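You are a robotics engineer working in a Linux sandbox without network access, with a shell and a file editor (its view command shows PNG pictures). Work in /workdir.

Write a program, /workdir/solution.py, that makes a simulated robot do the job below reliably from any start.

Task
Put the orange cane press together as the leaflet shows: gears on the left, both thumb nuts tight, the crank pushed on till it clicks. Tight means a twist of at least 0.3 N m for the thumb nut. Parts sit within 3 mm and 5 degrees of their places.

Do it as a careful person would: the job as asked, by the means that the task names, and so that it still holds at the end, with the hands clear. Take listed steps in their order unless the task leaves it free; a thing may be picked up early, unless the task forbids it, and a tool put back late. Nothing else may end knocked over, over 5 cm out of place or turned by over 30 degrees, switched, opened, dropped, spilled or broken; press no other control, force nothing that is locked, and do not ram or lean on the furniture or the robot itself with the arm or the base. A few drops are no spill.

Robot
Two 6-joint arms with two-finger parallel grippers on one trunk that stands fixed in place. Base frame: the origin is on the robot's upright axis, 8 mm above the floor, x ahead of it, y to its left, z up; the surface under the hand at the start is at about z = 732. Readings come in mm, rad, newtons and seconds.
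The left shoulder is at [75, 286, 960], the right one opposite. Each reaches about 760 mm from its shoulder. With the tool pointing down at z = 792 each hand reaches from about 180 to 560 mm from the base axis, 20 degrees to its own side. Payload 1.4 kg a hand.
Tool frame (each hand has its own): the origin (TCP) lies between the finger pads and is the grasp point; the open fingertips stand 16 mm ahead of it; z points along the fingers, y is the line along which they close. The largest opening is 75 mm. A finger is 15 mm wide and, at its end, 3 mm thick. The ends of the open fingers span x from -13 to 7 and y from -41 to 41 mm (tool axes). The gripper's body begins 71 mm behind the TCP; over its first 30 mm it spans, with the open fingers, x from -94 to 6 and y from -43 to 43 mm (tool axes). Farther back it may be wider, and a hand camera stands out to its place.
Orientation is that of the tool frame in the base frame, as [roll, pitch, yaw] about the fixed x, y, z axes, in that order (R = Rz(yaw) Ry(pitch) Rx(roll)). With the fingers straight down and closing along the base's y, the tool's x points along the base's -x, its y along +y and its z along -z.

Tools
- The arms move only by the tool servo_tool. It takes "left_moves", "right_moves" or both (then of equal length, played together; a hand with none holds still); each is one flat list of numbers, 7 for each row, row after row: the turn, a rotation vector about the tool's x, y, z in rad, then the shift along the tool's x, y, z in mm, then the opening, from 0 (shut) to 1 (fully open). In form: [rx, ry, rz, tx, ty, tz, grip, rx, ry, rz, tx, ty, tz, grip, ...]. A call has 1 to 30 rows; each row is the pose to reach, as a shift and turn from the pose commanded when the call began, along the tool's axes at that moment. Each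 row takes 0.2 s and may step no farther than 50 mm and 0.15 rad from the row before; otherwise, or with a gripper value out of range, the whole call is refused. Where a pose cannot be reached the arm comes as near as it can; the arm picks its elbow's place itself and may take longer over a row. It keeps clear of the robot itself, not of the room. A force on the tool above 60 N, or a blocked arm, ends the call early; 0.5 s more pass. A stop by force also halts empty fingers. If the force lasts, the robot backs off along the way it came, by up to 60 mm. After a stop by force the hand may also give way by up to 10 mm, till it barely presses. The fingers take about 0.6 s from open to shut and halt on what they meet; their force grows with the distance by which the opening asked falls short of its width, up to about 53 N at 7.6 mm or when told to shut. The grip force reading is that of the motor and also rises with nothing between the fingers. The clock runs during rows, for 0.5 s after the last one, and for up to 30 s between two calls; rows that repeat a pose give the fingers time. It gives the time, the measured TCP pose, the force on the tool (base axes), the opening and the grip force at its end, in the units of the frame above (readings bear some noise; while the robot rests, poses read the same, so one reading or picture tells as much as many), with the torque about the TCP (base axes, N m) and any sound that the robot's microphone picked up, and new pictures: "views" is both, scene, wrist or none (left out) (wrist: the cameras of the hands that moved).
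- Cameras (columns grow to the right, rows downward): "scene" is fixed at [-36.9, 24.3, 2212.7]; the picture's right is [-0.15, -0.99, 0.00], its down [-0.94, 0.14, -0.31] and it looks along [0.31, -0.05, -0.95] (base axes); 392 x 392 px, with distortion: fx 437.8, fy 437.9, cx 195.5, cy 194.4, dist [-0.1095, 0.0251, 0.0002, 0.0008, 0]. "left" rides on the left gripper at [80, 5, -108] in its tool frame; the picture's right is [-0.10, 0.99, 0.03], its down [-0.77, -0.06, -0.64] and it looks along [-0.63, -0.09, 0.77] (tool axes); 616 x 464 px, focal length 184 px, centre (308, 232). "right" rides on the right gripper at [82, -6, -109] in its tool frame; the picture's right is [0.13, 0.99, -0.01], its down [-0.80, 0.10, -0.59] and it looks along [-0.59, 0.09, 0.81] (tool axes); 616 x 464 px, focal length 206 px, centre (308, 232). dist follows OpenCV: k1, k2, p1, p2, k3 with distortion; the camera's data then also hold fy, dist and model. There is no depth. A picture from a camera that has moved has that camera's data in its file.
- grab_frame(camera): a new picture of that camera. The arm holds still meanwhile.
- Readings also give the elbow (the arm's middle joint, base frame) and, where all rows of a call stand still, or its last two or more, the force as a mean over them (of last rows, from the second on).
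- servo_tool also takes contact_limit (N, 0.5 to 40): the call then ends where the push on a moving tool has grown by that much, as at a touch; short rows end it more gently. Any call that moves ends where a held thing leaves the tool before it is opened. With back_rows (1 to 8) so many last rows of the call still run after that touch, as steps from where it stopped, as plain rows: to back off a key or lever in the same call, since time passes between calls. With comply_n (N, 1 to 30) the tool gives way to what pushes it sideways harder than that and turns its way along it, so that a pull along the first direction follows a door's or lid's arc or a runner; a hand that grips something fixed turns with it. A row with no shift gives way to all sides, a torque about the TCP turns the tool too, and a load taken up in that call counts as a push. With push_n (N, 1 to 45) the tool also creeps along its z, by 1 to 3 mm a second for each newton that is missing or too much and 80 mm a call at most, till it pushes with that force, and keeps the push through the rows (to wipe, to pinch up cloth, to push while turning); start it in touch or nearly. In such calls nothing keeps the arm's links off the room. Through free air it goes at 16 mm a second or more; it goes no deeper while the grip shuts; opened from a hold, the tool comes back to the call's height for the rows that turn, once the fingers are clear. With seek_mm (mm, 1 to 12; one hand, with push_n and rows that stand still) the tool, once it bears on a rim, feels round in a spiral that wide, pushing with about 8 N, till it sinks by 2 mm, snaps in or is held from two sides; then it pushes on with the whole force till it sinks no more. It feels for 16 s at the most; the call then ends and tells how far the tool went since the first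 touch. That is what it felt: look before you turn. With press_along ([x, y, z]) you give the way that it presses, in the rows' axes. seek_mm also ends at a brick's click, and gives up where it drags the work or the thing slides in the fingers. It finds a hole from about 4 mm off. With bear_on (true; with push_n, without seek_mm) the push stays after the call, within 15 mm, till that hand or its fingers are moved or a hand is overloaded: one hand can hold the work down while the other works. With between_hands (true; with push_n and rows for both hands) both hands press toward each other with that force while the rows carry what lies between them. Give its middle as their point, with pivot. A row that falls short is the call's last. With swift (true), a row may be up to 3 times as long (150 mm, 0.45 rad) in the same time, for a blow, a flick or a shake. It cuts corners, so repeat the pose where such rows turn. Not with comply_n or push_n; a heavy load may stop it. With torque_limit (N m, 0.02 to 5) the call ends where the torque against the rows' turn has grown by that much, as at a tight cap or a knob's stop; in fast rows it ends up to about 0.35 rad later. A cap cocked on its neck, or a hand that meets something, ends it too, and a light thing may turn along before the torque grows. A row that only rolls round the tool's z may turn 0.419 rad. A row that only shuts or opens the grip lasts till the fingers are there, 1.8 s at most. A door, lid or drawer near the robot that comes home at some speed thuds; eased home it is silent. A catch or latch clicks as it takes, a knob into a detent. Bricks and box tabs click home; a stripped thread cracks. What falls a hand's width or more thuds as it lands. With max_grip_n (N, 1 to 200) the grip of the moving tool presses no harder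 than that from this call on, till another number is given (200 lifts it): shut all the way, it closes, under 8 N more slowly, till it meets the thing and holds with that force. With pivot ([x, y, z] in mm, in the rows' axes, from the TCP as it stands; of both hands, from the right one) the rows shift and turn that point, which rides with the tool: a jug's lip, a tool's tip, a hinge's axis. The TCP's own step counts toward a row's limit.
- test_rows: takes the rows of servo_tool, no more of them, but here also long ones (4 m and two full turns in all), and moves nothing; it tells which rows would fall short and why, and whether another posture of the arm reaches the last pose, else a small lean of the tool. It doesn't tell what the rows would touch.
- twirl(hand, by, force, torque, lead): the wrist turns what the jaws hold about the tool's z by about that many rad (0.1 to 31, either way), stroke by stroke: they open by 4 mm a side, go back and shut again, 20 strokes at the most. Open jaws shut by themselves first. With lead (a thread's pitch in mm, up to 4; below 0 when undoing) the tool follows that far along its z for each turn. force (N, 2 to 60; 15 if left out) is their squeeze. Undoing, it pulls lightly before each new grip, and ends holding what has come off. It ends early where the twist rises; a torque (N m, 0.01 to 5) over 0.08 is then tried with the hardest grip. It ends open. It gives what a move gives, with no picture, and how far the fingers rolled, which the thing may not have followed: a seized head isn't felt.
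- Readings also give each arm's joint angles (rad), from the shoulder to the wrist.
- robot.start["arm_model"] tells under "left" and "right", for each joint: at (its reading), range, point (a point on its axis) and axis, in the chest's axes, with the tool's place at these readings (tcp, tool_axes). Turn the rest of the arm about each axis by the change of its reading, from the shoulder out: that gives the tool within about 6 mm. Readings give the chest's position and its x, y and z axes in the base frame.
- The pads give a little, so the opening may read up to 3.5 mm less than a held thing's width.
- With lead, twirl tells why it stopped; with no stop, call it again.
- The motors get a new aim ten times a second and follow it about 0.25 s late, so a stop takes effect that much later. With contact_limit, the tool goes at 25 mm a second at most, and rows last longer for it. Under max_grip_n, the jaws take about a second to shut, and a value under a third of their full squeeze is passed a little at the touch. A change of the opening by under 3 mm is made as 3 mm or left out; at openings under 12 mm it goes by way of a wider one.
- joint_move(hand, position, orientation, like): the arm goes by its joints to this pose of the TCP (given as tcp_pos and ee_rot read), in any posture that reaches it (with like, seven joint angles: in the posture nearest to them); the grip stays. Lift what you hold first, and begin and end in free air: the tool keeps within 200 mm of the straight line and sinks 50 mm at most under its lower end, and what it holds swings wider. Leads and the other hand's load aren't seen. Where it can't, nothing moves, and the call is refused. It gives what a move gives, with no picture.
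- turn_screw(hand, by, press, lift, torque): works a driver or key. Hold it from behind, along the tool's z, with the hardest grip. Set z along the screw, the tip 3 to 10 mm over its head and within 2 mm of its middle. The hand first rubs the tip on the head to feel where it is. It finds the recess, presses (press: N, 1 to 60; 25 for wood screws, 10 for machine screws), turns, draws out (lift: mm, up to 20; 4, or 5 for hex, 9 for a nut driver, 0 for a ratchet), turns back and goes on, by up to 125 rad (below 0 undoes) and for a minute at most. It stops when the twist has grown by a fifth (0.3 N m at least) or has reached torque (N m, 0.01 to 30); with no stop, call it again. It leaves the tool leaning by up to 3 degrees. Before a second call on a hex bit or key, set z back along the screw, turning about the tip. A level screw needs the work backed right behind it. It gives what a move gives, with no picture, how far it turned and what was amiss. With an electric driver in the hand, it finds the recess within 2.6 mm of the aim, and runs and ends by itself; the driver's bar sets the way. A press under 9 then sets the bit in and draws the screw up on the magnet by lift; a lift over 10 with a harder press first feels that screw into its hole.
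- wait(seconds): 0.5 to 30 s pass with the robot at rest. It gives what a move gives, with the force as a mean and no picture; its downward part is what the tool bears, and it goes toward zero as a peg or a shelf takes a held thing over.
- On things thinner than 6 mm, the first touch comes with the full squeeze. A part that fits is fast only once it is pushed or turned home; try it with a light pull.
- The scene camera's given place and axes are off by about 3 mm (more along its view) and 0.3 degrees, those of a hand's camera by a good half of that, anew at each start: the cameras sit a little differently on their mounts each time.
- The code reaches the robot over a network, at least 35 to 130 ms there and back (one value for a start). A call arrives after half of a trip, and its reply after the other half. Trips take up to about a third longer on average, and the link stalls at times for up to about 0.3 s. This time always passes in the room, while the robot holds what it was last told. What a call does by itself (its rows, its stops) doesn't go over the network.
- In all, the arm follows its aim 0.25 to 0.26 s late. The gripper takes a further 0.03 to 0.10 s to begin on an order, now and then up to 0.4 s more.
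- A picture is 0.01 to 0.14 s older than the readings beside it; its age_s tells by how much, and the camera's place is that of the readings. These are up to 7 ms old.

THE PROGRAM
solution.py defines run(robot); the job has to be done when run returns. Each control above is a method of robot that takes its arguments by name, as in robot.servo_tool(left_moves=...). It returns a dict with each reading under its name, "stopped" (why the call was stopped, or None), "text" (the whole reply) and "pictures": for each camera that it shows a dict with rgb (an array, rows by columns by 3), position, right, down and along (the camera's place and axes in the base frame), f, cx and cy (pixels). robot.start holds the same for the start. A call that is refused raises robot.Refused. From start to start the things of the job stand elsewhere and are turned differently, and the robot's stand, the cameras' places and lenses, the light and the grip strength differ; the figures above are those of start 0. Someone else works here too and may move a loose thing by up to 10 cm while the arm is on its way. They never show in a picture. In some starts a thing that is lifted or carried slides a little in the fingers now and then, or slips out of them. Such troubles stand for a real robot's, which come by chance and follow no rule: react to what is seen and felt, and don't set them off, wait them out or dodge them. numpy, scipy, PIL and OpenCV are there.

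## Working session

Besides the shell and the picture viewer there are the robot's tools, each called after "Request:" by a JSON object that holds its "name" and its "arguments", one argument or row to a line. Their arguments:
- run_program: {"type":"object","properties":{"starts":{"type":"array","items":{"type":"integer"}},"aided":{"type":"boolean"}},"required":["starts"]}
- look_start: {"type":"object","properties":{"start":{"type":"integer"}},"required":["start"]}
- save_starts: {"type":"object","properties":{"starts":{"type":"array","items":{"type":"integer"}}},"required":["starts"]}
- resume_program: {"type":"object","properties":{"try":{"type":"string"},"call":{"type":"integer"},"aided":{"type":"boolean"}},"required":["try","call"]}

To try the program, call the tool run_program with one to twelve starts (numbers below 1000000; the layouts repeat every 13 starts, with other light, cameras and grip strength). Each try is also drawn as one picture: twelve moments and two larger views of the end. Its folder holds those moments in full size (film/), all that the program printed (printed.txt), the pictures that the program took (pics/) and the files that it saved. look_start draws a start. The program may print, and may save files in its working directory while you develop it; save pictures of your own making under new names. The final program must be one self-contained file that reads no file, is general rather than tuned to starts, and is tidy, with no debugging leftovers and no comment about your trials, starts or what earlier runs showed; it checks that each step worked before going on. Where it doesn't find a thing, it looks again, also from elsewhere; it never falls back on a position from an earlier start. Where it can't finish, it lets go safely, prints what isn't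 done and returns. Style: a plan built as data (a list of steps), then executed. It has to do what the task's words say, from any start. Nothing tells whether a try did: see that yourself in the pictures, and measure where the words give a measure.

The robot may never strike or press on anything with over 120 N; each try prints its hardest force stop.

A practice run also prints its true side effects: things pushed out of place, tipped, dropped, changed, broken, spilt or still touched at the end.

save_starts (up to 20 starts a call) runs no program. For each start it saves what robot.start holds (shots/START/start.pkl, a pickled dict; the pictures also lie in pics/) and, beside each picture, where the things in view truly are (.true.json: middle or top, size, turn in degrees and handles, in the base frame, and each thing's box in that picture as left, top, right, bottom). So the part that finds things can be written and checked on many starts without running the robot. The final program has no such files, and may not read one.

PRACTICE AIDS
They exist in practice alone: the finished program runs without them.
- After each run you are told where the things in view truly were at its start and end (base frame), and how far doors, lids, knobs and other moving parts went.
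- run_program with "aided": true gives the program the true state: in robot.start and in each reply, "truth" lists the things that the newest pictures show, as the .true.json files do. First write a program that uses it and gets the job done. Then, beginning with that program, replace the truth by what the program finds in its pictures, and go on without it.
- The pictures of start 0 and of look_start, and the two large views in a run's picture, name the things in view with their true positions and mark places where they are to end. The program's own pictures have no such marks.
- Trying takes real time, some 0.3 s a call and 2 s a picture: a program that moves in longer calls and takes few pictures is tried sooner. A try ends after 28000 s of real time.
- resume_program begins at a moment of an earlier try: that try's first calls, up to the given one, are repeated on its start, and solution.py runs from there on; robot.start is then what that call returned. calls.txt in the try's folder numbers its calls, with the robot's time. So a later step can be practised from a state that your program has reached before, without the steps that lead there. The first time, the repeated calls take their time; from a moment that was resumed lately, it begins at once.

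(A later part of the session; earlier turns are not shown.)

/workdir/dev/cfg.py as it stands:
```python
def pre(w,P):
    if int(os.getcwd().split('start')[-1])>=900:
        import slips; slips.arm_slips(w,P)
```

```bash
cd /workdir; cat src/p7_*.py; cat src/p4_*.py
```

```text
# ------------------------------------------------------------------------------- moving a hand

FULL_OPENING = 75
LIGHT_TOUCH = 11
MOST_BEND = 0.475
LEVERS = np.array([450, 450, 350, 250, 200, 130])
STIFFNESS = 1000 * np.array([80, 80, 80, 10, 10, 10])
ROWS_LATE = np.array([0.3, 0.3, 0.3, 1, 1, 1])
USUAL_DRAG = DEG * np.array([[-0.45, -1.25, -0.9, -0.72, -0.6, -0.6], [0.36, 1.15, 1.1, 0.65, 0.52, 0.52]])
SCATTER, LAST_SCATTER = DEG * np.array([[0.05, 0.08, 0.1, 0.07, 0.05, 0.05], [0, 0.05, 0.4, 0.1, 0.05, 0]])
JOINT_SETS = np.array(list(itertools.product((0.0, 1.0), repeat=6)))[1:]


class Setback(Exception):
    """Something did not go as meant; the step goes on from how things are now."""


def tolerance(x, y, z, degrees):
    return np.r_[x, y, z, np.ones(3) * degrees * DEG]


def paced(waypoints, mm):
    """Rows along joint waypoints that start and end gently, about `mm` apart."""
    q = np.array(waypoints)
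    along = np.r_[0, np.cumsum(norm(np.diff(q, axis=0) * LEVERS))]
    at = along[-1] * (1 - np.cos(np.linspace(0, math.pi, math.ceil(along[-1] / mm) + 2)[1:])) / 2
    return np.stack([np.interp(at, along, joint) for joint in q.T], 1)


def subdivided(side, q, longest):
    """The rows after the first, cut up where they are more than so many plain rows long, and the pieces of each."""
    T = forward(side, q)
    steps = difference(T[1:], T[:-1])
    pieces = 1 + (np.maximum(norm(steps[:, :3]) / 45, norm(steps[:, 3:]) / 0.14) / longest).astype(int)
    return np.vstack([np.linspace(a, b, n + 1)[1:] for a, b, n in zip(q, q[1:], pieces)]), pieces


class Hand(Arm):
    """Drives an arm. A joint stirs only once its aim leads by its drag (backwards, forwards).

    That drag and the `weight` of the load, which hangs at `load_point` in the tool frame, are learnt.
    Tool poses that were `tried` in a step are shunned for the rest of it.
    """

    def __init__(self, robot, side, belief):
        super().__init__(side, belief, robot.start, robot.start["pictures"][side])
        self.robot, self.aim, self.opening = robot, self.q, self.width
        self.drag, self.clicks, self.torque = USUAL_DRAG.copy(), 0, np.zeros(3)
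        self.tried = []
        self.bear(0.0)

    def bear(self, weight, point=(0, 0, 0)):
        self.weight, self.weight_variance, self.load_point = weight, (0.5 * weight)**2, shift(*point)

    def picture(self):
        return self.robot.grab_frame(camera=self.side)["pictures"][self.side]

    def rest_here(self):
        """Sets the aim to where the arm is, so that it is known again. An elbow that is stretched out is bent a little."""
        short = max(STRETCHED + 0.2 - self.q[2], 0)
        self.aim = self.q + short * np.array([0, -0.6, 1, -0.4, 0, 0])
        T = forward(self.side, self.aim)
        with contextlib.suppress(self.robot.Refused):
            self.take(self.robot.joint_move(hand=self.side, position=origin(T).tolist(), like=np.insert(self.aim, 2, 0).tolist(),
                                            orientation=Rotation.from_matrix(T[:3, :3]).as_euler("xyz").tolist()))

    def play(self, aims, openings=None, **limits):
        """Plays rows of joint aims and openings in mm. Tells whether they ran through without meeting a limit."""
        aims = np.clip(aims, np.maximum(JOINT_LOW, (-9, -9, STRETCHED + 0.15, -9, -9, -9)), JOINT_HIGH)
        aims, pieces = subdivided(self.side, np.vstack([self.aim, aims]), 1 if limits else 3)
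        openings = np.repeat(np.clip(self.opening if openings is None else openings, 0 * pieces, FULL_OPENING), pieces)
        for first in range(0, len(aims), 30):
            chunk, grip = aims[first:first + 30], openings[first:first + 30]
            rows = untwist(inv(forward(self.side, self.aim)) @ forward(self.side, chunk))
            moves = np.c_[rows[:, 3:], rows[:, :3], grip / FULL_OPENING].ravel().tolist()
            reply = self.robot.servo_tool(**{self.side + "_moves": moves}, **(limits or {"swift": True}))
            self.take(reply)
            self.aim, self.opening, self.torque = chunk[-1], grip[-1], reply[self.side + "_moment"]
            self.clicks += bool(re.search("heard.*(snap|click)", reply["text"]))
            if reply["stopped"] or "out of reach" in reply["text"]:
                self.partner.take(reply)
                self.partner.rest_here()
                self.rest_here()
                slipped = "left the tool" in reply["text"]
                if slipped and self.opening:
                    done = first + norm(chunk - self.q).argmin()
                    return self.play(aims[done:], openings[done:], **limits)
                if limits and not slipped:
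                    return False
                raise Setback(f"the {self.side} arm stopped short: {reply['stopped'] or 'out of reach'}")
        return True

    def bend(self, q, force, point):
        """The lead of the aims at which a point that rides with the tool exerts a force."""
        return force @ jacobian(self.side, q, point)[:3] / STIFFNESS

    def band(self, q):
        """The leads between which the joints stick. Their drag grows as the arm reaches out."""
        growth = 1 + np.array([0, 0.5, 0.3, 0.45, 0, 0]) * (gravity_load(q)[1] - 0.95)
        return self.drag * growth + self.bend(q, self.weight * Z, self.load_point)

    def lead(self, q, direction=0.0):
        """How far the aims should lead for joints that move this way (-1 to 1)."""
        back, forth = self.band(q)
        return (back + forth) / 2 + 0.46 * (forth - back) * direction

    def grip(self, opening):
        self.play([self.q + self.lead(self.q)] * 3, opening)

    def release(self, spare):
        """Opens the fingers by that much, and takes the aims back just as the load goes."""
        laden = self.q + self.lead(self.q)
        self.bear(0.0)
        self.play([laden] + [self.q + self.lead(self.q)] * 3, self.width + spare)

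    def aims(self, path):
        steps = np.diff([self.q, *path, path[-1]], axis=0)
        leads = [self.lead(q, np.tanh(step / (0.005 * DEG))) for q, step in zip(path, steps)]
        return path + leads + ROWS_LATE * np.vstack([(steps[:-2] + steps[1:-1]) / 2, np.zeros(6)])

    def glide(self, waypoints, mm=35, opening=None, **limits):
        self.drag = (self.drag + USUAL_DRAG) / 2
        self.play(self.aims(paced([self.q, *waypoints], mm)), opening, **limits)

    def weigh(self, before):
        """Learns the weight of the load from how the joints trail after a move through free air."""
        moved = np.abs(self.q - before) > DEG
        surplus = (self.aim - self.q - self.lead(self.q, 1.08 * np.sign(self.q - before)))[moved]
        slope = self.bend(self.q, Z, self.load_point)[moved]
        self.weight_variance /= 1 + self.weight_variance * slope @ slope / (0.3 * DEG)**2
        self.weight += self.weight_variance * slope @ surplus / (0.3 * DEG)**2

    def line(self, *poses):
        """Joint waypoints for straight ways between tool poses."""
        return list(self.joints(np.vstack([between(A, B, 8) for A, B in zip(poses, poses[1:])])))

    def slide(self, *poses, mm=12):
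        self.glide(self.line(self.pose(), *poses), mm)

    def feel(self, poses):
        """Follows tool poses row by row, but stops at a light touch."""
        return self.play(self.aims(self.joints(np.array(poses))), contact_limit=LIGHT_TOUCH)

    def rub(self, poses, press, **limits):
        """Follows tool poses while the fingertips press down."""
        path = self.joints(np.vstack([poses, poses[-1:]]))
        return self.play(self.aims(path) + [self.bend(q, -press * Z, shift(z=PAD)) for q in path], **limits)

    def push(self, force, point):
        """Exerts a force, and no torque, at a point that rides with the tool."""
        way = np.linalg.solve(jacobian(self.side, self.q, point), np.r_[force, 0, 0, 0])
        bend = self.bend(self.q, force, point)
        self.play([self.q + self.lead(self.q, np.tanh(600 * way)) + bend / max(1, np.abs(bend).max() / MOST_BEND)] * 3)

    def arc(self, direction, point):
        """The one of the two shoulder joints that moves a point most nearly this way, as joint turns and way for each mm."""
        motion = jacobian(self.side, self.q, point)[:3, :2].T
        joint = np.abs(unit(motion) @ direction).argmax()
        return np.eye(6)[joint] / (motion[joint] @ direction), motion[joint] / (motion[joint] @ direction)

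    def swing(self, turns):
        """Turns joints slowly while the others stick, which is the truest move the arm can make."""
        return self.play(self.aims(np.linspace(self.q, self.q + turns, 9)[1:]), contact_limit=LIGHT_TOUCH)

    def pulse(self, turns):
        """Turns some joints a little by a short push past their drag."""
        q, direction = self.q, np.sign(turns)
        which, yielding = ((direction > 0).astype(int), np.arange(6)), np.array([0.6, 1.3, 1.2, 0.8, 0.5, 0.5])
        push = q + np.where(direction, self.band(q)[which] + turns / yielding, self.lead(q))
        self.play([push, push, q + turns + self.lead(q)])
        gone = (self.q - q) * direction
        missing = (np.abs(turns) - gone) / yielding * np.where(gone > 0.04 * DEG, 0.6, 1.0)
        self.drag[which] += direction * np.clip(missing, -0.4 * DEG, 0.3 * DEG)

    def settle(self, goal, within, point=np.eye(4), axes=np.eye(4), tries=8):
        """Brings a frame that rides with the tool to a goal, within a tolerance along the given axes."""
        weigh, drag = np.kron(np.eye(2), inv(axes[:3, :3])) / within[:, None], self.drag.copy()
        for left in range(tries, -1, -1):
            error = weigh @ difference(goal, self.pose() @ point)
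            miss = np.abs(error).max()
            if miss < 1 or not left:
                self.drag = self.drag if miss < 2 else (self.drag + 2 * drag) / 3
                return miss
            J = weigh @ jacobian(self.side, self.q, point)
            used = J.T * JOINT_SETS[:, :, None]
            turns = np.linalg.solve(used @ used.swapaxes(1, 2) + spread(0.15 * norm(J.T)), used @ error[:, None])[..., 0]
            scatter = JOINT_SETS * norm(J.T) * np.hypot(SCATTER + LAST_SCATTER / left**2, 0.15 * turns)
            self.pulse(np.clip(turns[np.hypot(norm(turns @ J.T - error), norm(scatter)).argmin()], -2 * DEG, 2 * DEG))
# ----------------------------------------------------------------------------- kinds of things

PAD = 8
LEANS = np.arange(-55, 56, 5) * DEG
ALL_ROUND = np.r_[LEANS, np.arange(60, 301, 10) * DEG]
ANY_TURN = np.arange(0, 360, 15) * DEG


def grips(point, closing, width, leans=LEANS, cost=0.0, half=(0, 0, 0)):
    """(tool pose, width, cost) for each lean about the y of `closing`, with the camera on either side.

    The middle of the pads lies at the point, or by `half` out from it towards the hand.
    """
    poses = closing @ turn("y", leans) @ POINTING_DOWN
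    poses = shift(*(point - poses[:, :3, 2] * half).T) @ poses @ shift(z=-PAD)
    return [(T @ turn("z", flip), width, cost) for T in poses for flip in (0, math.pi)]


ALONG_Y, ALONG_X = np.eye(4), turn("z", math.pi / 2)


@dataclass(eq=False)
class Kind:
    """`bulk` is the shape to keep clear of and `period` the range of turns on the table that look different.

    `rests` are the usual ways to lie there and `falls` the others. Let go within `tip` of one, the thing drops into it.
    It can be gripped as if it were turned by any of the `turns`: being round, or since the fingers square it up.
    Turned over by `flip`, it looks nearly the same but does not fit.
    """
    name: str
    shape: Shape
    grips: list = ()
    bulk: Shape = None
    period: float = math.pi
    rests: tuple = (np.eye(4),)
    falls: tuple = ()
    tip: float = 0.0
    flip: np.ndarray = None
    turns: tuple = (0,)
    turn_cost: float = 12.0
    scaled: bool = True
    weight: float = 0.2
    balance: tuple = (0, 0, 10)

    def __post_init__(self):
        self.bulk = self.bulk or self.shape


def bearing_kind(name, colour, weight, height, cradle_up, cradle_down):
    middle = np.array([0, 0, height / 2])
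    holds = (grips(middle, ALONG_Y, 25, ALL_ROUND, 0.3, (10, 0, max(height / 2 - 10.5, 2.5)))
             + grips(middle, ALONG_Y, 25, ALL_ROUND, 0.0, (5, 0, max(height / 2 - 16, 0.5)))
             + grips(middle, ALONG_X, 40, ALL_ROUND, 2.0, (0, 0, max(height / 2 - 14, 1.5))))
    falls = [shift(z=12.5) @ turn("x", side * math.pi / 2) @ shift(*-middle) for side in (1, -1)]
    falls += [shift(z=20) @ turn("y", side * math.pi / 2) @ shift(*-middle) for side in (1, -1)]
    flip = shift(z=height) @ turn("y", math.pi) if cradle_up != cradle_down else None
    falls += [flip] * (flip is not None)
    return Kind(name, bearing_shape(colour, height, cradle_up, cradle_down), holds, dark_shape(6, box(20, 12.5, (0, height))),
                falls=tuple(falls), tip=0.5 * math.atan2(25, height), flip=flip, turns=np.arange(-28, 29, 14) * DEG, weight=weight)


def roller_kind(colour, end):
    holds = [grip for roll in (-15, -8, 0, 8, 15) for y, cost in ((-14, 0.8), (6, 0.0), (24, 0.5)) for grip in
             grips((0, y, 0), turn("y", roll * DEG) @ ALONG_X, 44, LEANS[1::2], cost + (roll / 10)**2, abs(roll) / 6)]
    holds += grips((0, 80.5, 0), ALONG_Y, 12, LEANS[1::2], 6.0, 16.5)
    bulk = dark_shape(8, *(lathe([(a, r), (b, r)], "y", sides=8) for a, b, r in ((-44, 44, 23), (-end, 75, 6.5), (74, 87, 27))))
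    return Kind(colour + " gear roller", Shape(roller_solids(colour, end), 3), holds, bulk, 2 * math.pi,
                (shift(z=REST_AXIS),), (shift(z=23.5),), weight=4.8, balance=(0, 6, 0))


def pan_kind():
    holds = [grip for side in (-1, 1) for along in (-15, 0, 15) for grip in
             grips((side * 54, along, 16.5), ALONG_X, 2, cost=abs(along) / 40) + grips((along, side * 46, 16.5), ALONG_Y, 2, cost=abs(along) / 40)]
    return Kind("juice pan", pan_shape(), holds, weight=1.6)


def plate_kind():
    holds = [grip for y in (-13, 0, 13) for grip in grips((0, y, 19.5), ALONG_X, 15.5, cost=abs(y) / 8)]
    return Kind("top plate", plate_shape(), holds + grips((0, 0, 20.5), ALONG_Y, 43, cost=1.0), weight=2.0)


def nut_kind():
    holds = grips((0, 0, 9.5), ALONG_Y, NUT_WIDTH, ALL_ROUND, half=(1, 0, 3.5))
    falls = (shift(z=NUT_HEIGHT) @ turn("y", math.pi), *(shift(-side * 10, 0, NUT_WIDTH / 2) @ turn("y", side * math.pi / 2) for side in (1, -1)))
    return Kind("thumb nut", nut_shape(), holds, falls=falls, tip=22 * DEG, flip=shift(z=NUT_HEIGHT + 5) @ turn("y", math.pi),
                turns=ANY_TURN[:12], turn_cost=0.0)


def crank_kind():
    holds = [grip for z, cost in ((-23, 0.0), (-30, 0.8), (-45, 2.5)) for grip in grips((0, -24, z), ALONG_Y, 8, np.arange(0, 360, 7.5) * DEG, cost)]
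    rests = tuple(shift(z=12) @ turn("y", side * math.pi / 2) for side in (1, -1))
    return Kind("crank", crank_shape(), holds, None, 2 * math.pi, rests, weight=1.5, balance=(0, -28, -36))


FRAME = Kind("frame", frame_shape())
LEAFLET = Kind("leaflet", Shape([("print", prism([(-95, 0), (53, 265), (96, 0)], "y", (-210, 210)))], 8), scaled=False)
REST = Kind("roller rest", Shape(rest_solids(), 3), scaled=False)
GREEN, BLUE = roller_kind("green", GREEN_END), roller_kind("blue", BLUE_END)
PAN, PLATE, NUT, CRANK = pan_kind(), plate_kind(), nut_kind(), crank_kind()
BRASS = bearing_kind("brass bearing", "yellow", 1.0, BRASS_HEIGHT, 1, 0)
WHITE = bearing_kind("white bearing", "white", 0.5, WHITE_HEIGHT, 1, 1)
BLACK = bearing_kind("black bearing", "dark", 0.4, BLACK_HEIGHT, 0, 1)
ON_THE_TABLE = (NUT, NUT, PLATE, GREEN, BLUE, PAN, BLACK, BLACK, CRANK, BRASS, BRASS, WHITE, WHITE)
```

```bash
cd /workdir; cat src/p2_*.py; cat dev/t14.py; cat dev/harness.py
```

```text
# --------------------------------------------------------------------------------- solid models

def box(x, y, z):
    """Corners of a box; a single number stands for the range from minus to plus that much."""
    return np.stack(grid(*[(-r, r) if np.isscalar(r) else r for r in (x, y, z)]), -1).astype(float)


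def prism(outline, axis, span):
    return np.array([np.insert(np.array(p, float), "xyz".index(axis), s) for s in span for p in outline])


def lathe(profile, axis, centre=(0, 0), sides=24):
    """Corners of a turned solid; the profile lists (place along the axis, radius)."""
    angles = (np.arange(sides) + 0.5) * 2 * math.pi / sides
    circle = np.c_[np.cos(angles), np.sin(angles)]
    return np.vstack([prism(circle * r + centre, axis, [s]) for s, r in profile])


class Shape:
    """A union of convex solids, each given as (colour, corners), with samples of its edges and faces."""

    def __init__(self, solids, step=2.5, holes=()):
        self.colours = [colour for colour, _ in solids]
        self.hulls = [ConvexHull(corners) for _, corners in solids]
        self.step, self.holes = step, holes
        planes = [h.equations[np.unique(h.equations.round(4), axis=0, return_index=True)[1]] for h in self.hulls]
        self.planes = np.vstack(planes).astype(np.float32)
        self.first_plane = np.cumsum([0] + [len(p) for p in planes[:-1]])
        self.corners = np.vstack([h.points for h in self.hulls])
        self.low, self.high = self.corners.min(0), self.corners.max(0)
        self.centre = (self.low + self.high) / 2
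        self.radius = norm(self.corners - self.centre).max()

    def distance(self, points):
        """A lower bound of each point's distance from the shape; below zero inside."""
        heights = self.planes[:, :3] @ points.astype(np.float32).T + self.planes[:, 3:]
        return np.min([part.max(0) for part in np.split(heights, self.first_plane[1:])], 0)

    def hides(self, eye, points, grown=-0.1):
        """Which points lie behind the shape, or in it, as seen from the eye."""
        height = (self.planes[:, :3] @ eye + self.planes[:, 3] - grown).astype(np.float32)
        climb = (points - eye).astype(np.float32) @ self.planes[:, :3].T
        climb[np.abs(climb) < 1e-6] = 1e-6
        crossing = -height / climb
        enters = np.maximum.reduceat(np.where(climb < 0, crossing, 0), self.first_plane, axis=1)
        leaves = np.minimum.reduceat(np.where(climb > 0, crossing, 1), self.first_plane, axis=1)
        return (enters < leaves).any(1)

    def edges(self):
        """Pieces of the union's edges: middle, extent, both faces' normals, and (sharp, slack, weight)."""
        rows = []
        for colour, hull in zip(self.colours, self.hulls):
            normals = hull.equations[:, :3]
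            for (i, k), j in np.ndenumerate(hull.neighbors):
                if j > i and normals[i] @ normals[j] < 0.9999:
                    a, b = hull.points[np.delete(hull.simplices[i], k)]
                    n = max(1, round(norm(b - a) / self.step))
                    marks = (normals[i] @ normals[j] < 0.8, EDGE_SLACK.get(colour, 0.0), 0)
                    rows += [(a + (b - a) * (t + 0.5) / n, (b - a) / n, normals[i], normals[j], marks) for t in range(n)]
        rows = np.array(rows)
        p, n1, n2 = rows[:, 0], rows[:, 2], rows[:, 3]
        cos = (n1 * n2).sum(1, keepdims=True)
        along1, along2, depth = unit(n1 * cos - n2), unit(n2 * cos - n1), np.where(cos < 0.5, 0.33, 0.02)
        covered1, covered2, goes_on1, goes_on2, buried = (self.distance(p + probe) < 0 for probe in (
            0.15 * n1 + 0.3 * along1, 0.15 * n2 + 0.3 * along2,
            -depth * n1 - 0.3 * along1, -depth * n2 - 0.3 * along2, 0.2 * unit(n1 + n2)))
        rows = rows[np.where(covered1 ^ covered2, buried | ~np.where(covered1, goes_on2, goes_on1),
                             ~(covered1 | buried | goes_on1 | goes_on2))]
        for centre, radius, facing in self.holes:
            rim = lathe([(centre[2], radius)], "z", centre[:2], 16)
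            extent = (np.roll(rim, -1, 0) - np.roll(rim, 1, 0)) / 2
            rows = np.vstack([rows, np.stack(np.broadcast_arrays(rim, extent, facing * Z, facing * Z, X), 1)])
        return rows

    def faces(self):
        """Points spread evenly over the surface, their normals and their colours."""
        triangles = np.vstack([h.points[h.simplices] for h in self.hulls])
        normals = np.vstack([h.equations[:, :3] for h in self.hulls])
        colours = np.repeat(self.colours, [len(h.simplices) for h in self.hulls])
        area = np.cumsum(norm(np.cross(triangles[:, 1] - triangles[:, 0], triangles[:, 2] - triangles[:, 0])))
        which = np.searchsorted(area, np.linspace(0, area[-1], 500, endpoint=False))
        points = np.einsum("nk,nkc->nc", np.random.default_rng(0).dirichlet([1, 1, 1], 500), triangles[which])
        outside = self.distance(points + 0.2 * normals[which]) > 0
        return points[outside], normals[which[outside]], colours[which[outside]]

    def skin(self):
        """Points that stand for the shape in tests of clearance."""
        points = np.vstack([self.corners, self.edges[:, 0], self.faces[0]])
        return points[np.unique(np.round(points / max(4, self.step)), axis=0, return_index=True)[1]]

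    def edges_seen(self, eye, most):
        rows = self.edges.copy()
        front1, front2 = (((eye - rows[:, 0]) * rows[:, k]).sum(1) > 0 for k in (2, 3))
        rows[:, 4, 2] = np.where(front1 ^ front2, 1.0, 0.35) / (1 + (200 * rows[:, 4, 1] / norm(eye - rows[:, 0]))**4)
        rows = rows[(front1 ^ front2) | (front1 & (rows[:, 4, 0] > 0))]
        stride = len(rows) // most + 1
        rows = rows[::stride] * np.array([1, stride, 1, 1, 1])[:, None]
        return rows[~self.hides(eye, rows[:, 0])]

    def faces_seen(self, eye, most):
        """Points on the faces in sight, how squarely they are seen and their colours."""
        points, normals, colours = self.faces
        squarely = (unit(eye - points) * normals).sum(1)
        i = np.flatnonzero((squarely > 0.15) & ~np.isin(colours, PLAIN))
        i = i[::len(i) // most + 1]
        i = i[~self.hides(eye, points[i])]
        return points[i], squarely[i], colours[i]


# Sizes of the press at scale 1. Its x points away from the robot and its y to the gears' side.
PLAIN = ("steel", "fluted")
EDGE_SLACK = {"green": 1.2, "blue": 1.2, "fluted": 0.4}
BASE_TOP, SLOT_FOOT, POST_TOP, STUD_TOP = 12, 46.5, 150, 175.3
CHEEK_Y, STUD_X = 58, 29
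BRASS_HEIGHT, WHITE_HEIGHT, BLACK_HEIGHT = 22, 46.2, 33.8
GREEN_AXIS = SLOT_FOOT + BRASS_HEIGHT
BLUE_AXIS = GREEN_AXIS + WHITE_HEIGHT
GREEN_END, BLUE_END, ROLLER_PLAY = 72, 99, 5
PLATE_THICKNESS, NUT_HEIGHT, NUT_WIDTH, HUB_LENGTH = 8, 17, 29, 20
THREAD_LENGTH, THREAD_PITCH = 8.4, 1.25
REST_AXIS, REST_SPACING, PAN_EDGE = 32.5, 36.5, 55


def frame_shape():
    solids = [("warm", box(72, 100, (1, BASE_TOP)))]
    for side in (-1, 1):
        cheek = (side * (CHEEK_Y - 7.5), side * (CHEEK_Y + 7.5))
        foot = [(-55, BASE_TOP), (55, BASE_TOP), (41.7, SLOT_FOOT), (-41.7, SLOT_FOOT)]
        post = np.array([(14.7, SLOT_FOOT), (41.7, SLOT_FOOT), (41.7, POST_TOP), (16.3, POST_TOP), (14.7, POST_TOP - 3)])
        solids += [("warm", prism(outline, "y", cheek)) for outline in (foot, post, post * (-1, 1))]
        solids += [("steel", lathe([(POST_TOP, 4), (STUD_TOP, 4)], "z", (-side * STUD_X, side * CHEEK_Y), 12)),
                   ("warm", box((side * 57.5, side * 62), 30, (BASE_TOP, 17.5)))]
    return Shape(solids, 3)


def bearing_shape(colour, height, cradle_up, cradle_down):
    solids = []
    cradle = [(0, 6.5), (3.4, 5.4), (5.9, 3.0), (8.4, 0), (14, 0)]
    for side in (-1, 1):
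        solids += [box((side * 14, side * 20), (y * 8.6, y * 12.5), (0, height)) for y in (-1, 1)]
        for piece in zip(cradle, cradle[1:]):
            outline = [(side * x, z) for x, depth in piece for z in (cradle_down * depth, height - cradle_up * depth)]
            solids.append(prism(outline, "y", (-12.5, 12.5)))
    return Shape([(colour, solid) for solid in solids], 1.5)


def roller_solids(colour, end, at=(0, 0)):
    return [("fluted", lathe([(-44, 19), (-41, 22), (41, 22), (44, 19)], "y", at, 20)),
            ("steel", lathe([(-end, 5), (1 - end, 6), (87.5, 6)], "y", at, 16)),
            (colour, lathe([(74.5, 23.5), (86.5, 23.5)], "y", at, 20))]


def rest_solids():
    rails = [box((x + side * 16.5, x + side * 22.5), 38, (8, 18)) for x in (-REST_SPACING, REST_SPACING) for side in (-1, 1)]
    return [("warm", solid) for solid in [box(68.5, 45.5, (0, 8))] + rails]


def pan_shape():
    def rim(inset):
        arc = (48, 39.6) + (7 - inset) * np.array([(1, 0), (0.71, 0.71), (0, 1)])
        return np.vstack([arc, arc[::-1] * (-1, 1), -arc, arc[::-1] * (1, -1)])

    outer, inner = rim(0), rim(2)
    walls = [prism([outer[k - 1], outer[k], inner[k], inner[k - 1]], "z", (1.5, 24)) for k in range(12)]
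    return Shape([("steel", solid) for solid in walls + [prism(inner, "z", (1.5, 2.7))]], 3)


def plate_shape():
    holes = [((side * STUD_X, -side * CHEEK_Y, PLATE_THICKNESS), 5.5, 1) for side in (-1, 1)]
    return Shape([("steel", box(43, 75, (0, PLATE_THICKNESS))), ("dark", box(7, 21.5, (PLATE_THICKNESS, 30)))], 3, holes)


def nut_shape():
    knob, collar = lathe([(5, 15), (NUT_HEIGHT, 15)], "z", sides=12), lathe([(0, 9), (5, 9)], "z", sides=12)
    return Shape([("red", knob), ("yellow", collar)], 2, [((0, 0, NUT_HEIGHT), 4.2, 1), ((0, 0, 0), 4.2, -1)])


def crank_shape():
    """The origin is the mouth of the hub; the arm hangs down."""
    arm = [(side * x, end) for side in (-1, 1) for x, z in ((11.4, 3.3), (10.2, 7.7), (7, 10.8), (2.7, 12)) for end in (z, -75.5 - z)]
    return Shape([("steel", lathe([(0, 12), (-HUB_LENGTH, 12)], "y")),
                  ("steel", prism(arm, "y", (-HUB_LENGTH, -28))),
                  ("yellow", lathe([(-28, 8.2), (-36.5, 11.8), (-88, 11.8), (-91, 10.2)], "y", (0, -76)))], 2)


@functools.lru_cache(maxsize=None)
def gripper_shape(opening):
    """Fingers and gripper body in the tool frame, at an opening in whole mm."""
    solids = [box((-84, -4), 43, (-84, -69)), box((-92, 6), opening / 2 + 24, (-71, -58)),
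              box((-94, -70), 16, (-104, -71)), lathe([(-84, 29), (-190, 29)], "z", (-44, 0), 12)]
    tip, neck, root = [(-3, 2, 16), (4, 2, 16)], [(6, 8, -12), (-26, 8, -12)], [(-50, 17, -36), (-50, 24, -58)]
    for side in (-1, 1):
        for piece in (tip + neck, neck + root + [(6, 24, -58)], root + [(-92, 24, -55), (-92, 24, -58)]):
            solids.append(np.array([(x, side * (opening / 2 + y), z) for x, thick, z in piece for y in (0, thick)]))
    return Shape([("dark", solid) for solid in solids], 7)


def dark_shape(step, *solids):
    return Shape([("dark", solid) for solid in solids], step)


LINK_SHAPES = (dark_shape(30, box(38, 42, (-35, 300))),
               dark_shape(25, box((-35, 60), 45, (-35, 90)), box((0, 275), 32, (28, 92))),
               dark_shape(15, box((-30, 105), 36, (-32, 40)), box((40, 108), 32, (40, 100))))
SHELF = dark_shape(50, box((-140, 168), 450, (804, 868)), lathe([(862, 45), (2000, 45)], "z", (-60, 0), 8))
from dv import *
class R:
    Refused=Exception
    def grab_frame(s,camera): return {'pictures':{camera:s.p}}
d='/workdir/runs/049_start234'; L,A=pickle.load(open(d+'/L.pkl','rb')); r=R(); w,i,n=load(d+'/s87.pkl',r); W=w.world; t=W.find(PAN)[0]; step=PLAN[0]; seat=W.sized(step.seat)
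places = raised(seat, np.vstack([np.arange(0, step.entry, 7)[:, None] * step.direction, *step.astray]))
for n,_,k,o in [l for l in L if 87<l[0]<130 and l[1]=='grab_frame']:
    for h in W.arms: h.take([l[3] for l in L if l[0]<n and (h.side+'_moves' in l[2] or l[2].get('hand')==h.side)][-1])
    h=[h for h in W.arms if h.side==k['camera']][0]; r.p=loadpic(f'{d}/raw/{n}.png')
    print(n,round(W.locate([w.look(h,t)],t,places,lambda _: twist_spread((1.5, 1.5, 2.5), 0.04)),2),difference(t.place.value,seat)*np.repeat([1,1/DEG],3))
for f in sorted(glob.glob('/workdir/runs/04[59]*')):
    S=sorted(int(x.split('/s')[-1][:-4]) for x in glob.glob(f+'/s*.pkl')); w=next(w for s in S for w in [load(f'{f}/s{s}.pkl',r)[0]] if w.world.find(PAN) and w.world.find(PAN)[0].carrier is w.world.frame); W=w.world; t=W.find(PAN)[0]
    hand, approach, way, grip, width = t.last_hold
    print(f[-3:],[round(Room(W,hand,t).crowding(W.frame.pose()@raised(W.sized(step.seat),np.array([x,0,4]))@approach,way,width+6),1) for x in (-30,0,10,20,25,30,40,50)])
from dv import *
import traceback,json
class Proxy:
    def __init__(s,r): s.r=r; s.start=r.start; s.Refused=r.Refused; s.n=0; s.L=[]; s.truth=None; s.clock=0; s.k=0; s.swung=0; s.last=-9; s.rs=[]
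    def __getattr__(s,name):
        def f(**k):
            s.n+=1; o=getattr(s.r,name)(**k); s.L.append((s.n,name,k,{a:b for a,b in o.items() if a!='pictures'}))
            if o.get('truth') and o.get('pictures'): s.truth=o['truth']
            for c,p in (o.get('pictures') or {}).items():
                os.makedirs('raw',exist_ok=True); cv2.imwrite(f'raw/{s.n}.png',p['rgb'][...,::-1]); json.dump({a:np.array(b).tolist() for a,b in p.items() if a!='rgb'},open(f'raw/{s.n}.json','w'))
            s.clock=o.get('clock',s.clock)
            for l in o['text'].split('\n'):
                if any(x in l.lower() for x in('sound','heard','click','thud','crack')) or l.startswith('stopped') and 'grew' not in l and 'touch' not in l: print(f'   [{s.n}] !!',l[:200])
            return o
        return f
def install(P,cfg):
    tk=Arm.take
    def take(h,r): tk(h,r); h.force=np.array(r[h.side+'_wrist_force']); h.moment=np.array(r[h.side+'_moment'])
    Arm.take=take
    def trace(cls,name,fmt):
        f=getattr(cls,name)
        def g(*a,**k):
            n=P.n; r=f(*a,**k); t=fmt(r,*a,**k)
            if t: print(f'  [{n}-{P.n}] {name}',t)
            return r
        setattr(cls,name,g)
    def fs(r,h,goal,within,point=np.eye(4),axes=np.eye(4),*a,**k): return f'{r:.1f} '+str((np.kron(np.eye(2),inv(axes[:3,:3]))@difference(h.pose()@point,goal)*np.repeat([1,1/DEG],3)).round(1))+f' F{h.force.round()}'
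    trace(Hand,'settle',fs)
    trace(Hand,'grip',lambda r,h,o,*a,**k:f'{o:.0f} -> {h.width}')
    trace(Hand,'weigh',lambda r,h,*a:h.weight and f'{h.weight:.2f} +-{h.weight_variance**.5:.2f} F{h.force.round()}')
    def fg(r,h,wp,*a,**k):
        if sys._getframe(2).f_code.co_name in('slide',): return 'off '+str((difference(h.pose(),h.pose(wp[-1]))*np.repeat([1,1/DEG],3)).round(1))+f' F{h.force.round()}'
    trace(Hand,'feel',lambda r,h,p:f'{r} off '+str((difference(h.pose(),p[-1])*np.repeat([1,1/DEG],3)).round(1))+f' F{h.force.round()}')
    if cfg.get('GLIDES'): trace(Hand,'glide',fg)
    trace(Hand,'play',lambda r,h,*a,**k:P.A.append((P.n,h.side,h.aim,h.q,h.force,h.moment,h.width,h.drag.copy())))
    trace(Planner,'best_grip',lambda r,p,t,*a,**k:r and f'{r[0].side} at {origin(t.pose()).round()} turn {heading(inv(t.pose())@r[1]@inv(r[2]))/DEG:.0f} tilt {math.acos(-r[1][2,2])/DEG:.0f}')
    trace(Planner,'best_pull',lambda r,p,t:f'!! PULL {r[0].side} {origin(t.pose())[:2].round()} by {r[2][:2].round()} tilt {math.acos(-r[1][2,2])/DEG:.0f}')
    trace(Worker,'drag',lambda r,w,t,*a:f'!! to {origin(t.pose())[:2].round()}')
    trace(Hand,'push',lambda r,h,f,p:f'{norm(f):.0f} F{h.force.round()}')
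    wl=Worker.way_left
    def way_left(w,t,s):
        r=wl(w,t,s); f=sys._getframe(1)
        if f.f_code.co_name=='enter' and P.swung==P.n: P.swung=0; print(f'  depth {s.entry-r:.1f}',t.carrier.force)
        elif f.f_code.co_name in('lower_in','push_on'): print(f'  left {r:.1f}')
        return r
    Worker.way_left=way_left
    trace(Hand,'swing',lambda r,h,t:setattr(P,'swung',P.n))
    def fc(r,w,t,s):
        W=w.world; m=[x for x in P.truth or () if t.kind.name in x['name']]; x=m and min(m,key=lambda x:norm(centre(W,t)-x['centre']))
        return f"off {(difference(P.loc,W.sized(s.seat))*np.repeat([1,1/DEG],3)).round(1)} "+(f"truth {x['centre']} {x['yaw']} {x['tilt']}" if x else '')
    for s in PLAN:
        if s.finish is Worker.check_seat: s.finish=lambda w,t,s:w.check_seat(t,s)
    trace(Worker,'check_seat',fc)
    def fl(r,w,v,t,*a): P.loc=t.place.value; return t.carrier is w.frame and f'{r:.2f}'
    trace(World,'locate',fl)
    trace(Worker,'survey',lambda r,w,*a:f'scale {w.world.scale:.3f} {origin(w.world.frame.pose()).round()} '+' '.join(t.kind.name[:5]+str(origin(t.pose()).round().astype(int)[:2]) for t in w.world.loose_things()))
    ob=World.observe; P.A=[]; os.makedirs('ov',exist_ok=True)
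    def observe(w,v,t,*a,**k):
        b=inv(w.frame.pose())@t.pose(); r=ob(w,v,t,*a,**k); who=sys._getframe(1).f_code.co_name
        if t is w.frame:
            if r>getattr(v,'fr',9)+.035 and r>.43: print(f'  [{P.n}] REFRAME {v.fr:.2f} -> {r:.2f}')
            v.fr=max(r,getattr(v,'fr',-1))
        P.rs.append(r)
        if who not in("look","survey","best_fit","rating") and not (a and a[0]==np.inf) and not who.startswith("<"):
            d=difference(inv(w.frame.pose())@t.pose(),b)*np.repeat([1,1/DEG],3); R=lambda x:'-' if x is None else '%.2f'%x
            print(f'  [{P.n}] {who} {R(r)} frame {R(getattr(v,"fr",None))} moved {d.round(1)}'+(' true '+str((-terr(w,t,P.truth)[0]+origin(w.frame.pose())).round(1)) if P.truth and terr(w,t,P.truth)[0] is not None else ''))
            cv2.imwrite(f'ov/{P.n}.jpg',label(draw(v,[(x.kind.shape,w.body(x),w.blockers(v,x)) for x in [t]+[x for x in w.things if x is w.frame or x.carrier is w.frame and x is not t]],3,crop=60,size=(520,520)),f'{P.n} {who} {R(r)}'))
        return r
    World.observe=observe
    tr=World.track
    def track(w,views,t,*a):
        b=inv(w.frame.pose())@t.pose(); P.rs=[]; r=tr(w,views,t,*a); d=difference(inv(w.frame.pose())@t.pose(),b)*np.repeat([1,1/DEG],3)
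        m=[x for x in P.truth or () if t.kind.name in x['name']]; x=m and min(m,key=lambda x:norm(centre(w,t)-x['centre']))
        print(f'  [{P.n}] track',*(round(100*x) for x in P.rs),'fr',*(round(100*getattr(v,'fr',0)) for v in views),f'moved {d.round(1)}'+(f" true {(x['centre']-centre(w,t)+origin(w.frame.pose())).round(1)} tilt {math.acos(min(1,t.pose()[2,2]))/DEG:.1f}/{x['tilt']}" if x else ''))
        for k,v in enumerate(views): cv2.imwrite(f'ov/{P.n+1-len(views)+k}.jpg',label(draw(v,[(x.kind.shape,w.body(x),w.blockers(v,x)) for x in [t]+[x for x in w.things if x is w.frame or x.carrier is w.frame and x is not t]],3,crop=45,size=(520,520)),f'{P.n+1-len(views)+k}'))
        return r
    World.track=track
def run(robot):
    sys.stdout=open('log.txt','w',buffering=1); cfg={}; exec(open('/workdir/dev/cfg.py').read(),globals(),cfg); P=Proxy(robot); install(P,cfg); t0=time.process_time()
    adv=Worker.advance; print(' ',os.getcwd())
    def advance(w,step,planner):
        P.k=getattr(P,'k',0)+1 if getattr(P,'last',-9)>=P.n-1 else 0; P.last=P.n
        if P.k>30: raise RuntimeError('stuck')
        save((w,PLAN.index(step),P.n),f's{P.n}.pkl'); print(f'[{P.n}] {step.title} t={P.clock:.0f} cpu={time.process_time()-t0:.0f}'); return adv(w,step,planner)
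    Worker.advance=advance
    try:
        if cfg.get('RESUME'): w,first,P.n=load('/workdir/runs/'+cfg['RESUME'],P)
        else: w,first=Worker(P),0; w.begin()
        if 'pre' in cfg: cfg['pre'](w,P)
        for i in cfg.get('STEPS',range(99)):
            if first<=i<len(PLAN) and not w.carry_out(PLAN[i]): print('GAVE UP'); break
        if 'STEPS' not in cfg: w.park()
        save((w,i+1 if 'i' in dir() else first,P.n),f's{P.n}.pkl'); print('END',P.n,P.clock,round(time.process_time()-t0),'MB',__import__('resource').getrusage(0).ru_maxrss//1024)
        if 'post' in cfg: cfg['post'](w,P)
    except Exception: traceback.print_exc(file=sys.stdout)
    pickle.dump((P.L,P.A),open('L.pkl','wb'))
```

```bash
cd /workdir; grep -n "" runs/049_start234/log.txt | sed -n 1,75p | cut -c1-190; ls runs/049_start234/ | head -40; ls runs/049_start234/ov | sort -n | head -30
```

```text
1:  /workdir/runs/049_start234
2:  [8-29] survey scale 0.963 [ 455. -163.  723.] thumb[ 289 -108] thumb[ 344 -138] top p[640 -33] green[ 483 -433] blue [ 558 -442] juice[ 313 -437] black[481 -23] black[567 221] crank[391 
3:[29] juice pan t=54 cpu=23
4:  [29-29] best_grip right at [ 313. -437.  723.] turn -0 tilt 0
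5:  [31] confirm 0.62 frame -1.00 moved [-2.2 -2.5 -0.1  0.   0.1  0.4] true [ 463.7 -151.8  730.6]
6:  [33-34] settle 1.0 [-1.5  0.9  1.6 -0.   0.1 -0.1] F[-0. -1.  3.]
7:  [34-39] settle 3.6 [-1.7  1.2  4.7 -0.1  0.1  0.1] F[ 1.  0. 10.]
8:  [39-40] grip 0 -> 2.2
9:[41] juice pan t=101 cpu=30
10:  [42] track 66 66 fr -100 moved [ 0.5 -2.2  0.3 -1.4 -0.1 -0.3] true [ 464.6 -149.3  729.3] tilt 1.2/0
11:  [44-44] weigh 0.78 +-0.36 F[-0.  0.  0.]
12:  [47] track 57 0 60 67 fr 54 63 moved [-0.7 -1.3 -3.   0.8  2.2  0.9] true [ 456.7 -155.1  727.7] tilt 27.3/29
13:  [50] track 58 66 58 66 fr 51 62 moved [0.  0.  0.4 0.1 0.  0. ] true [ 456.4 -156.1  728.3] tilt 29.3/31
14:  [50-51] settle 1.0 [ 1.1 -1.2 -0.1  0.4 -0.   0.4] F[-0.  0. -1.]
15:  depth 12.7 [-0.7  0.3  0.2]
16:  [52-53] feel True off [-4.1  0.4 -3.   0.1  0.6  0.5] F[ 0. -0.  0.]
17:  left 56.5
18:  [55] track 59 62 57 60 fr 53 62 moved [ 0.3  0.4 -0.6  0.3  0.2  0.5] true [ 455.6 -155.5  730.6] tilt 28.8/30
19:  [55-58] settle 0.6 [ 0.2  0.3  1.3  0.6 -0.   0.6] F[ 1. -0. -1.]
20:   [59] !! stopped in row 5 (right hand): the held thing left the tool; the commanded pose is now the measured one
21:  [58-61] feel False off [ 0.3  0.6 29.3  0.5 -0.7  0.6] F[0. 0. 1.]
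22:  left 46.1
23:  [63] track 16 6 14 27 17 24 fr 50 59 moved [0. 0. 0. 0. 0. 0.] true [ 498.8 -155.7  665.3] tilt 30.5/4
24:  [63-63] settle 0.9 [ 0.   0.6 -1.3  0.2 -0.6  0.6] F[0. 0. 1.]
25:  [63-64] feel True off [ 2.9  1.3  2.1  0.5 -0.6  0. ] F[-1. -1.  1.]
26:  left 17.8
27:  [66] track 7 5 15 12 19 31 fr 49 57 moved [0. 0. 0. 0. 0. 0.] true [ 495.7 -157.7  692.6] tilt 30.5/4
28:  [66-69] settle 1.0 [ 0.8  0.3  2.3 -0.3 -0.7 -0.4] F[ 1.  1. -0.]
29:  [69-70] feel True off [-2.4 -2.7 -2.5 -0.4 -0.  -0.2] F[-0.  1.  0.]
30:  left 3.9
31:  [70-75] settle 0.6 [ 0.4 -0.2  0.6 -0.2 -1.2 -0.1] F[-1.  0.  0.]
32:  [76-78] settle 0.7 [-2.1  0.1 -0.7  0.5 -0.3  0.4] F[1. 1. 0.]
33:  [78-81] settle 0.8 [-0.6  0.5 -0.5  1.1 -1.   0.8] F[ 0. -0.  0.]
34:  [81-85] settle 1.0 [-0.4  0.4  0.8  1.2 -1.5  1. ] F[ 1.  0. -0.]
35:[87] juice pan t=174 cpu=38
36:  [90] tried 0.39 frame 0.63 moved [-2.   0.5  2.7  2.7 -5.2  0.4] true [ 483.1 -154.1  732.6]
37:  [90-90] locate 0.39
38:  [94] tried 0.48 frame 0.56 moved [ 1.3 -1.6  5.1 -2.5  1.3 -1.6] true [ 478.3 -152.9  716.1]
39:  [94-94] locate 0.48
40:  [99] tried 0.41 frame 0.58 moved [ 2.3 -2.9  4.7 -0.6 -0.4 -0.5] true [ 477.8 -151.2  723.5]
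41:  [99-99] locate 0.41
42:  [104] tried 0.48 frame 0.58 moved [ 1.3 -0.8  0.8 -1.1  1.2 -0.5] true [ 478.4 -153.5  713.5]
43:  [104-104] locate 0.48
44:  [110-111] settle 0.8 [ 0.8  1.2  0.5  0.4 -0.6  0.5] F[-0. -0.  0.]
45:  [111-113] settle 0.2 [ 0.2  0.4  0.3  0.5 -0.1  0.2] F[1. 1. 1.]
46:  [113-114] grip 0 -> 0.0
47:  [114-115] grip 20 -> 20.0
48:juice pan: the fingers missed the juice pan
49:[116] juice pan t=271 cpu=48
50:  [118] tried 0.42 frame 0.61 moved [-2.4  2.2  0.1 -5.1 -3.5 -0.9] true [ 482.9 -157.5  735.3]
51:  [118-118] locate 0.42
52:  [121] tried 0.48 frame 0.61 moved [ 6.5 -0.2  5.6 -3.1  4.1 -1.6] true [ 472.5 -154.2  708.8]
53:  [121-121] locate 0.48
54:  [124] tried 0.39 frame 0.66 moved [-1.2 -0.3  2.2  0.5  2.   2.8] true [ 480.8 -153.7  733.1]
55:  [124-124] locate 0.39
56:  [128] tried 0.42 frame 0.56 moved [ 1.3 -1.   6.9 -0.3  1.7  0.2] true [ 478.3 -153.   728.4]
57:  [128-128] locate 0.42
58:  [134-135] settle 0.7 [-0.3 -1.1 -1.1 -0.1  0.1  0.4] F[-1.  0. -0.]
59:  [135-136] settle 0.8 [-0.4  0.4  1.   0.5  0.1  0.2] F[-0.  0. -0.]
60:  [136-137] grip 0 -> 0.0
61:  [137-138] grip 20 -> 20.0
62:juice pan: the fingers missed the juice pan
63:  [139-161] survey scale 0.957 [ 452. -165.  730.] thumb[ 287 -109] thumb[ 343 -140] top p[637 -37] green[ 478 -434] blue [ 553 -442] black[479 -26] black[566 217] crank[389  37] brass[38
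64:[161] juice pan t=399 cpu=66
65:  [163] tried 0.41 frame 0.61 moved [ 3.2  0.4  3.1 -3.   2.2 -1.8] true [ 476.1 -155.   704.2]
66:  [163-163] locate 0.41
67:  [166] tried 0.39 frame 0.72 moved [-1.9 -1.9  1.5  3.5 -3.8  0.7] true [ 482.8 -151.6  733.9]
68:  [166-166] locate 0.39
69:  [170] tried 0.43 frame 0.61 moved [1.4 0.9 3.1 0.  5.8 1. ] true [ 477.3 -154.8  732.3]
70:  [170-170] locate 0.43
71:  [174] tried 0.42 frame 0.67 moved [ 5.4 -0.6  1.8 -0.3  5.5 -0.3] true [ 473.3 -153.2  705.6]
72:  [174-174] locate 0.42
73:  [178-179] settle 0.6 [ 0.9  0.1  1.3  0.3 -0.6  0.3] F[-0.  0.  0.]
74:  [179-180] settle 0.4 [-0.7 -0.6  0.5  0.5 -0.  -0. ] F[ 0.  0. -1.]
75:  [180-181] grip 0 -> 0.0
L.pkl
calls.txt
film
film.png
log.txt
ov
pics
printed.txt
raw
s1048.pkl
s1060.pkl
s116.pkl
s1190.pkl
s161.pkl
s183.pkl
s211.pkl
s257.pkl
s272.pkl
s283.pkl
s29.pkl
s309.pkl
s318.pkl
s327.pkl
s331.pkl
s342.pkl
s363.pkl
s388.pkl
s395.pkl
s403.pkl
s41.pkl
s418.pkl
s441.pkl
s444.pkl
s454.pkl
s486.pkl
s490.pkl
s499.pkl
s512.pkl
s515.pkl
s518.pkl
31.jpg
42.jpg
46.jpg
47.jpg
49.jpg
50.jpg
54.jpg
55.jpg
62.jpg
63.jpg
65.jpg
66.jpg
90.jpg
94.jpg
99.jpg
104.jpg
118.jpg
121.jpg
124.jpg
128.jpg
163.jpg
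166.jpg
170.jpg
174.jpg
185.jpg
190.jpg
194.jpg
198.jpg
213.jpg
217.jpg
```

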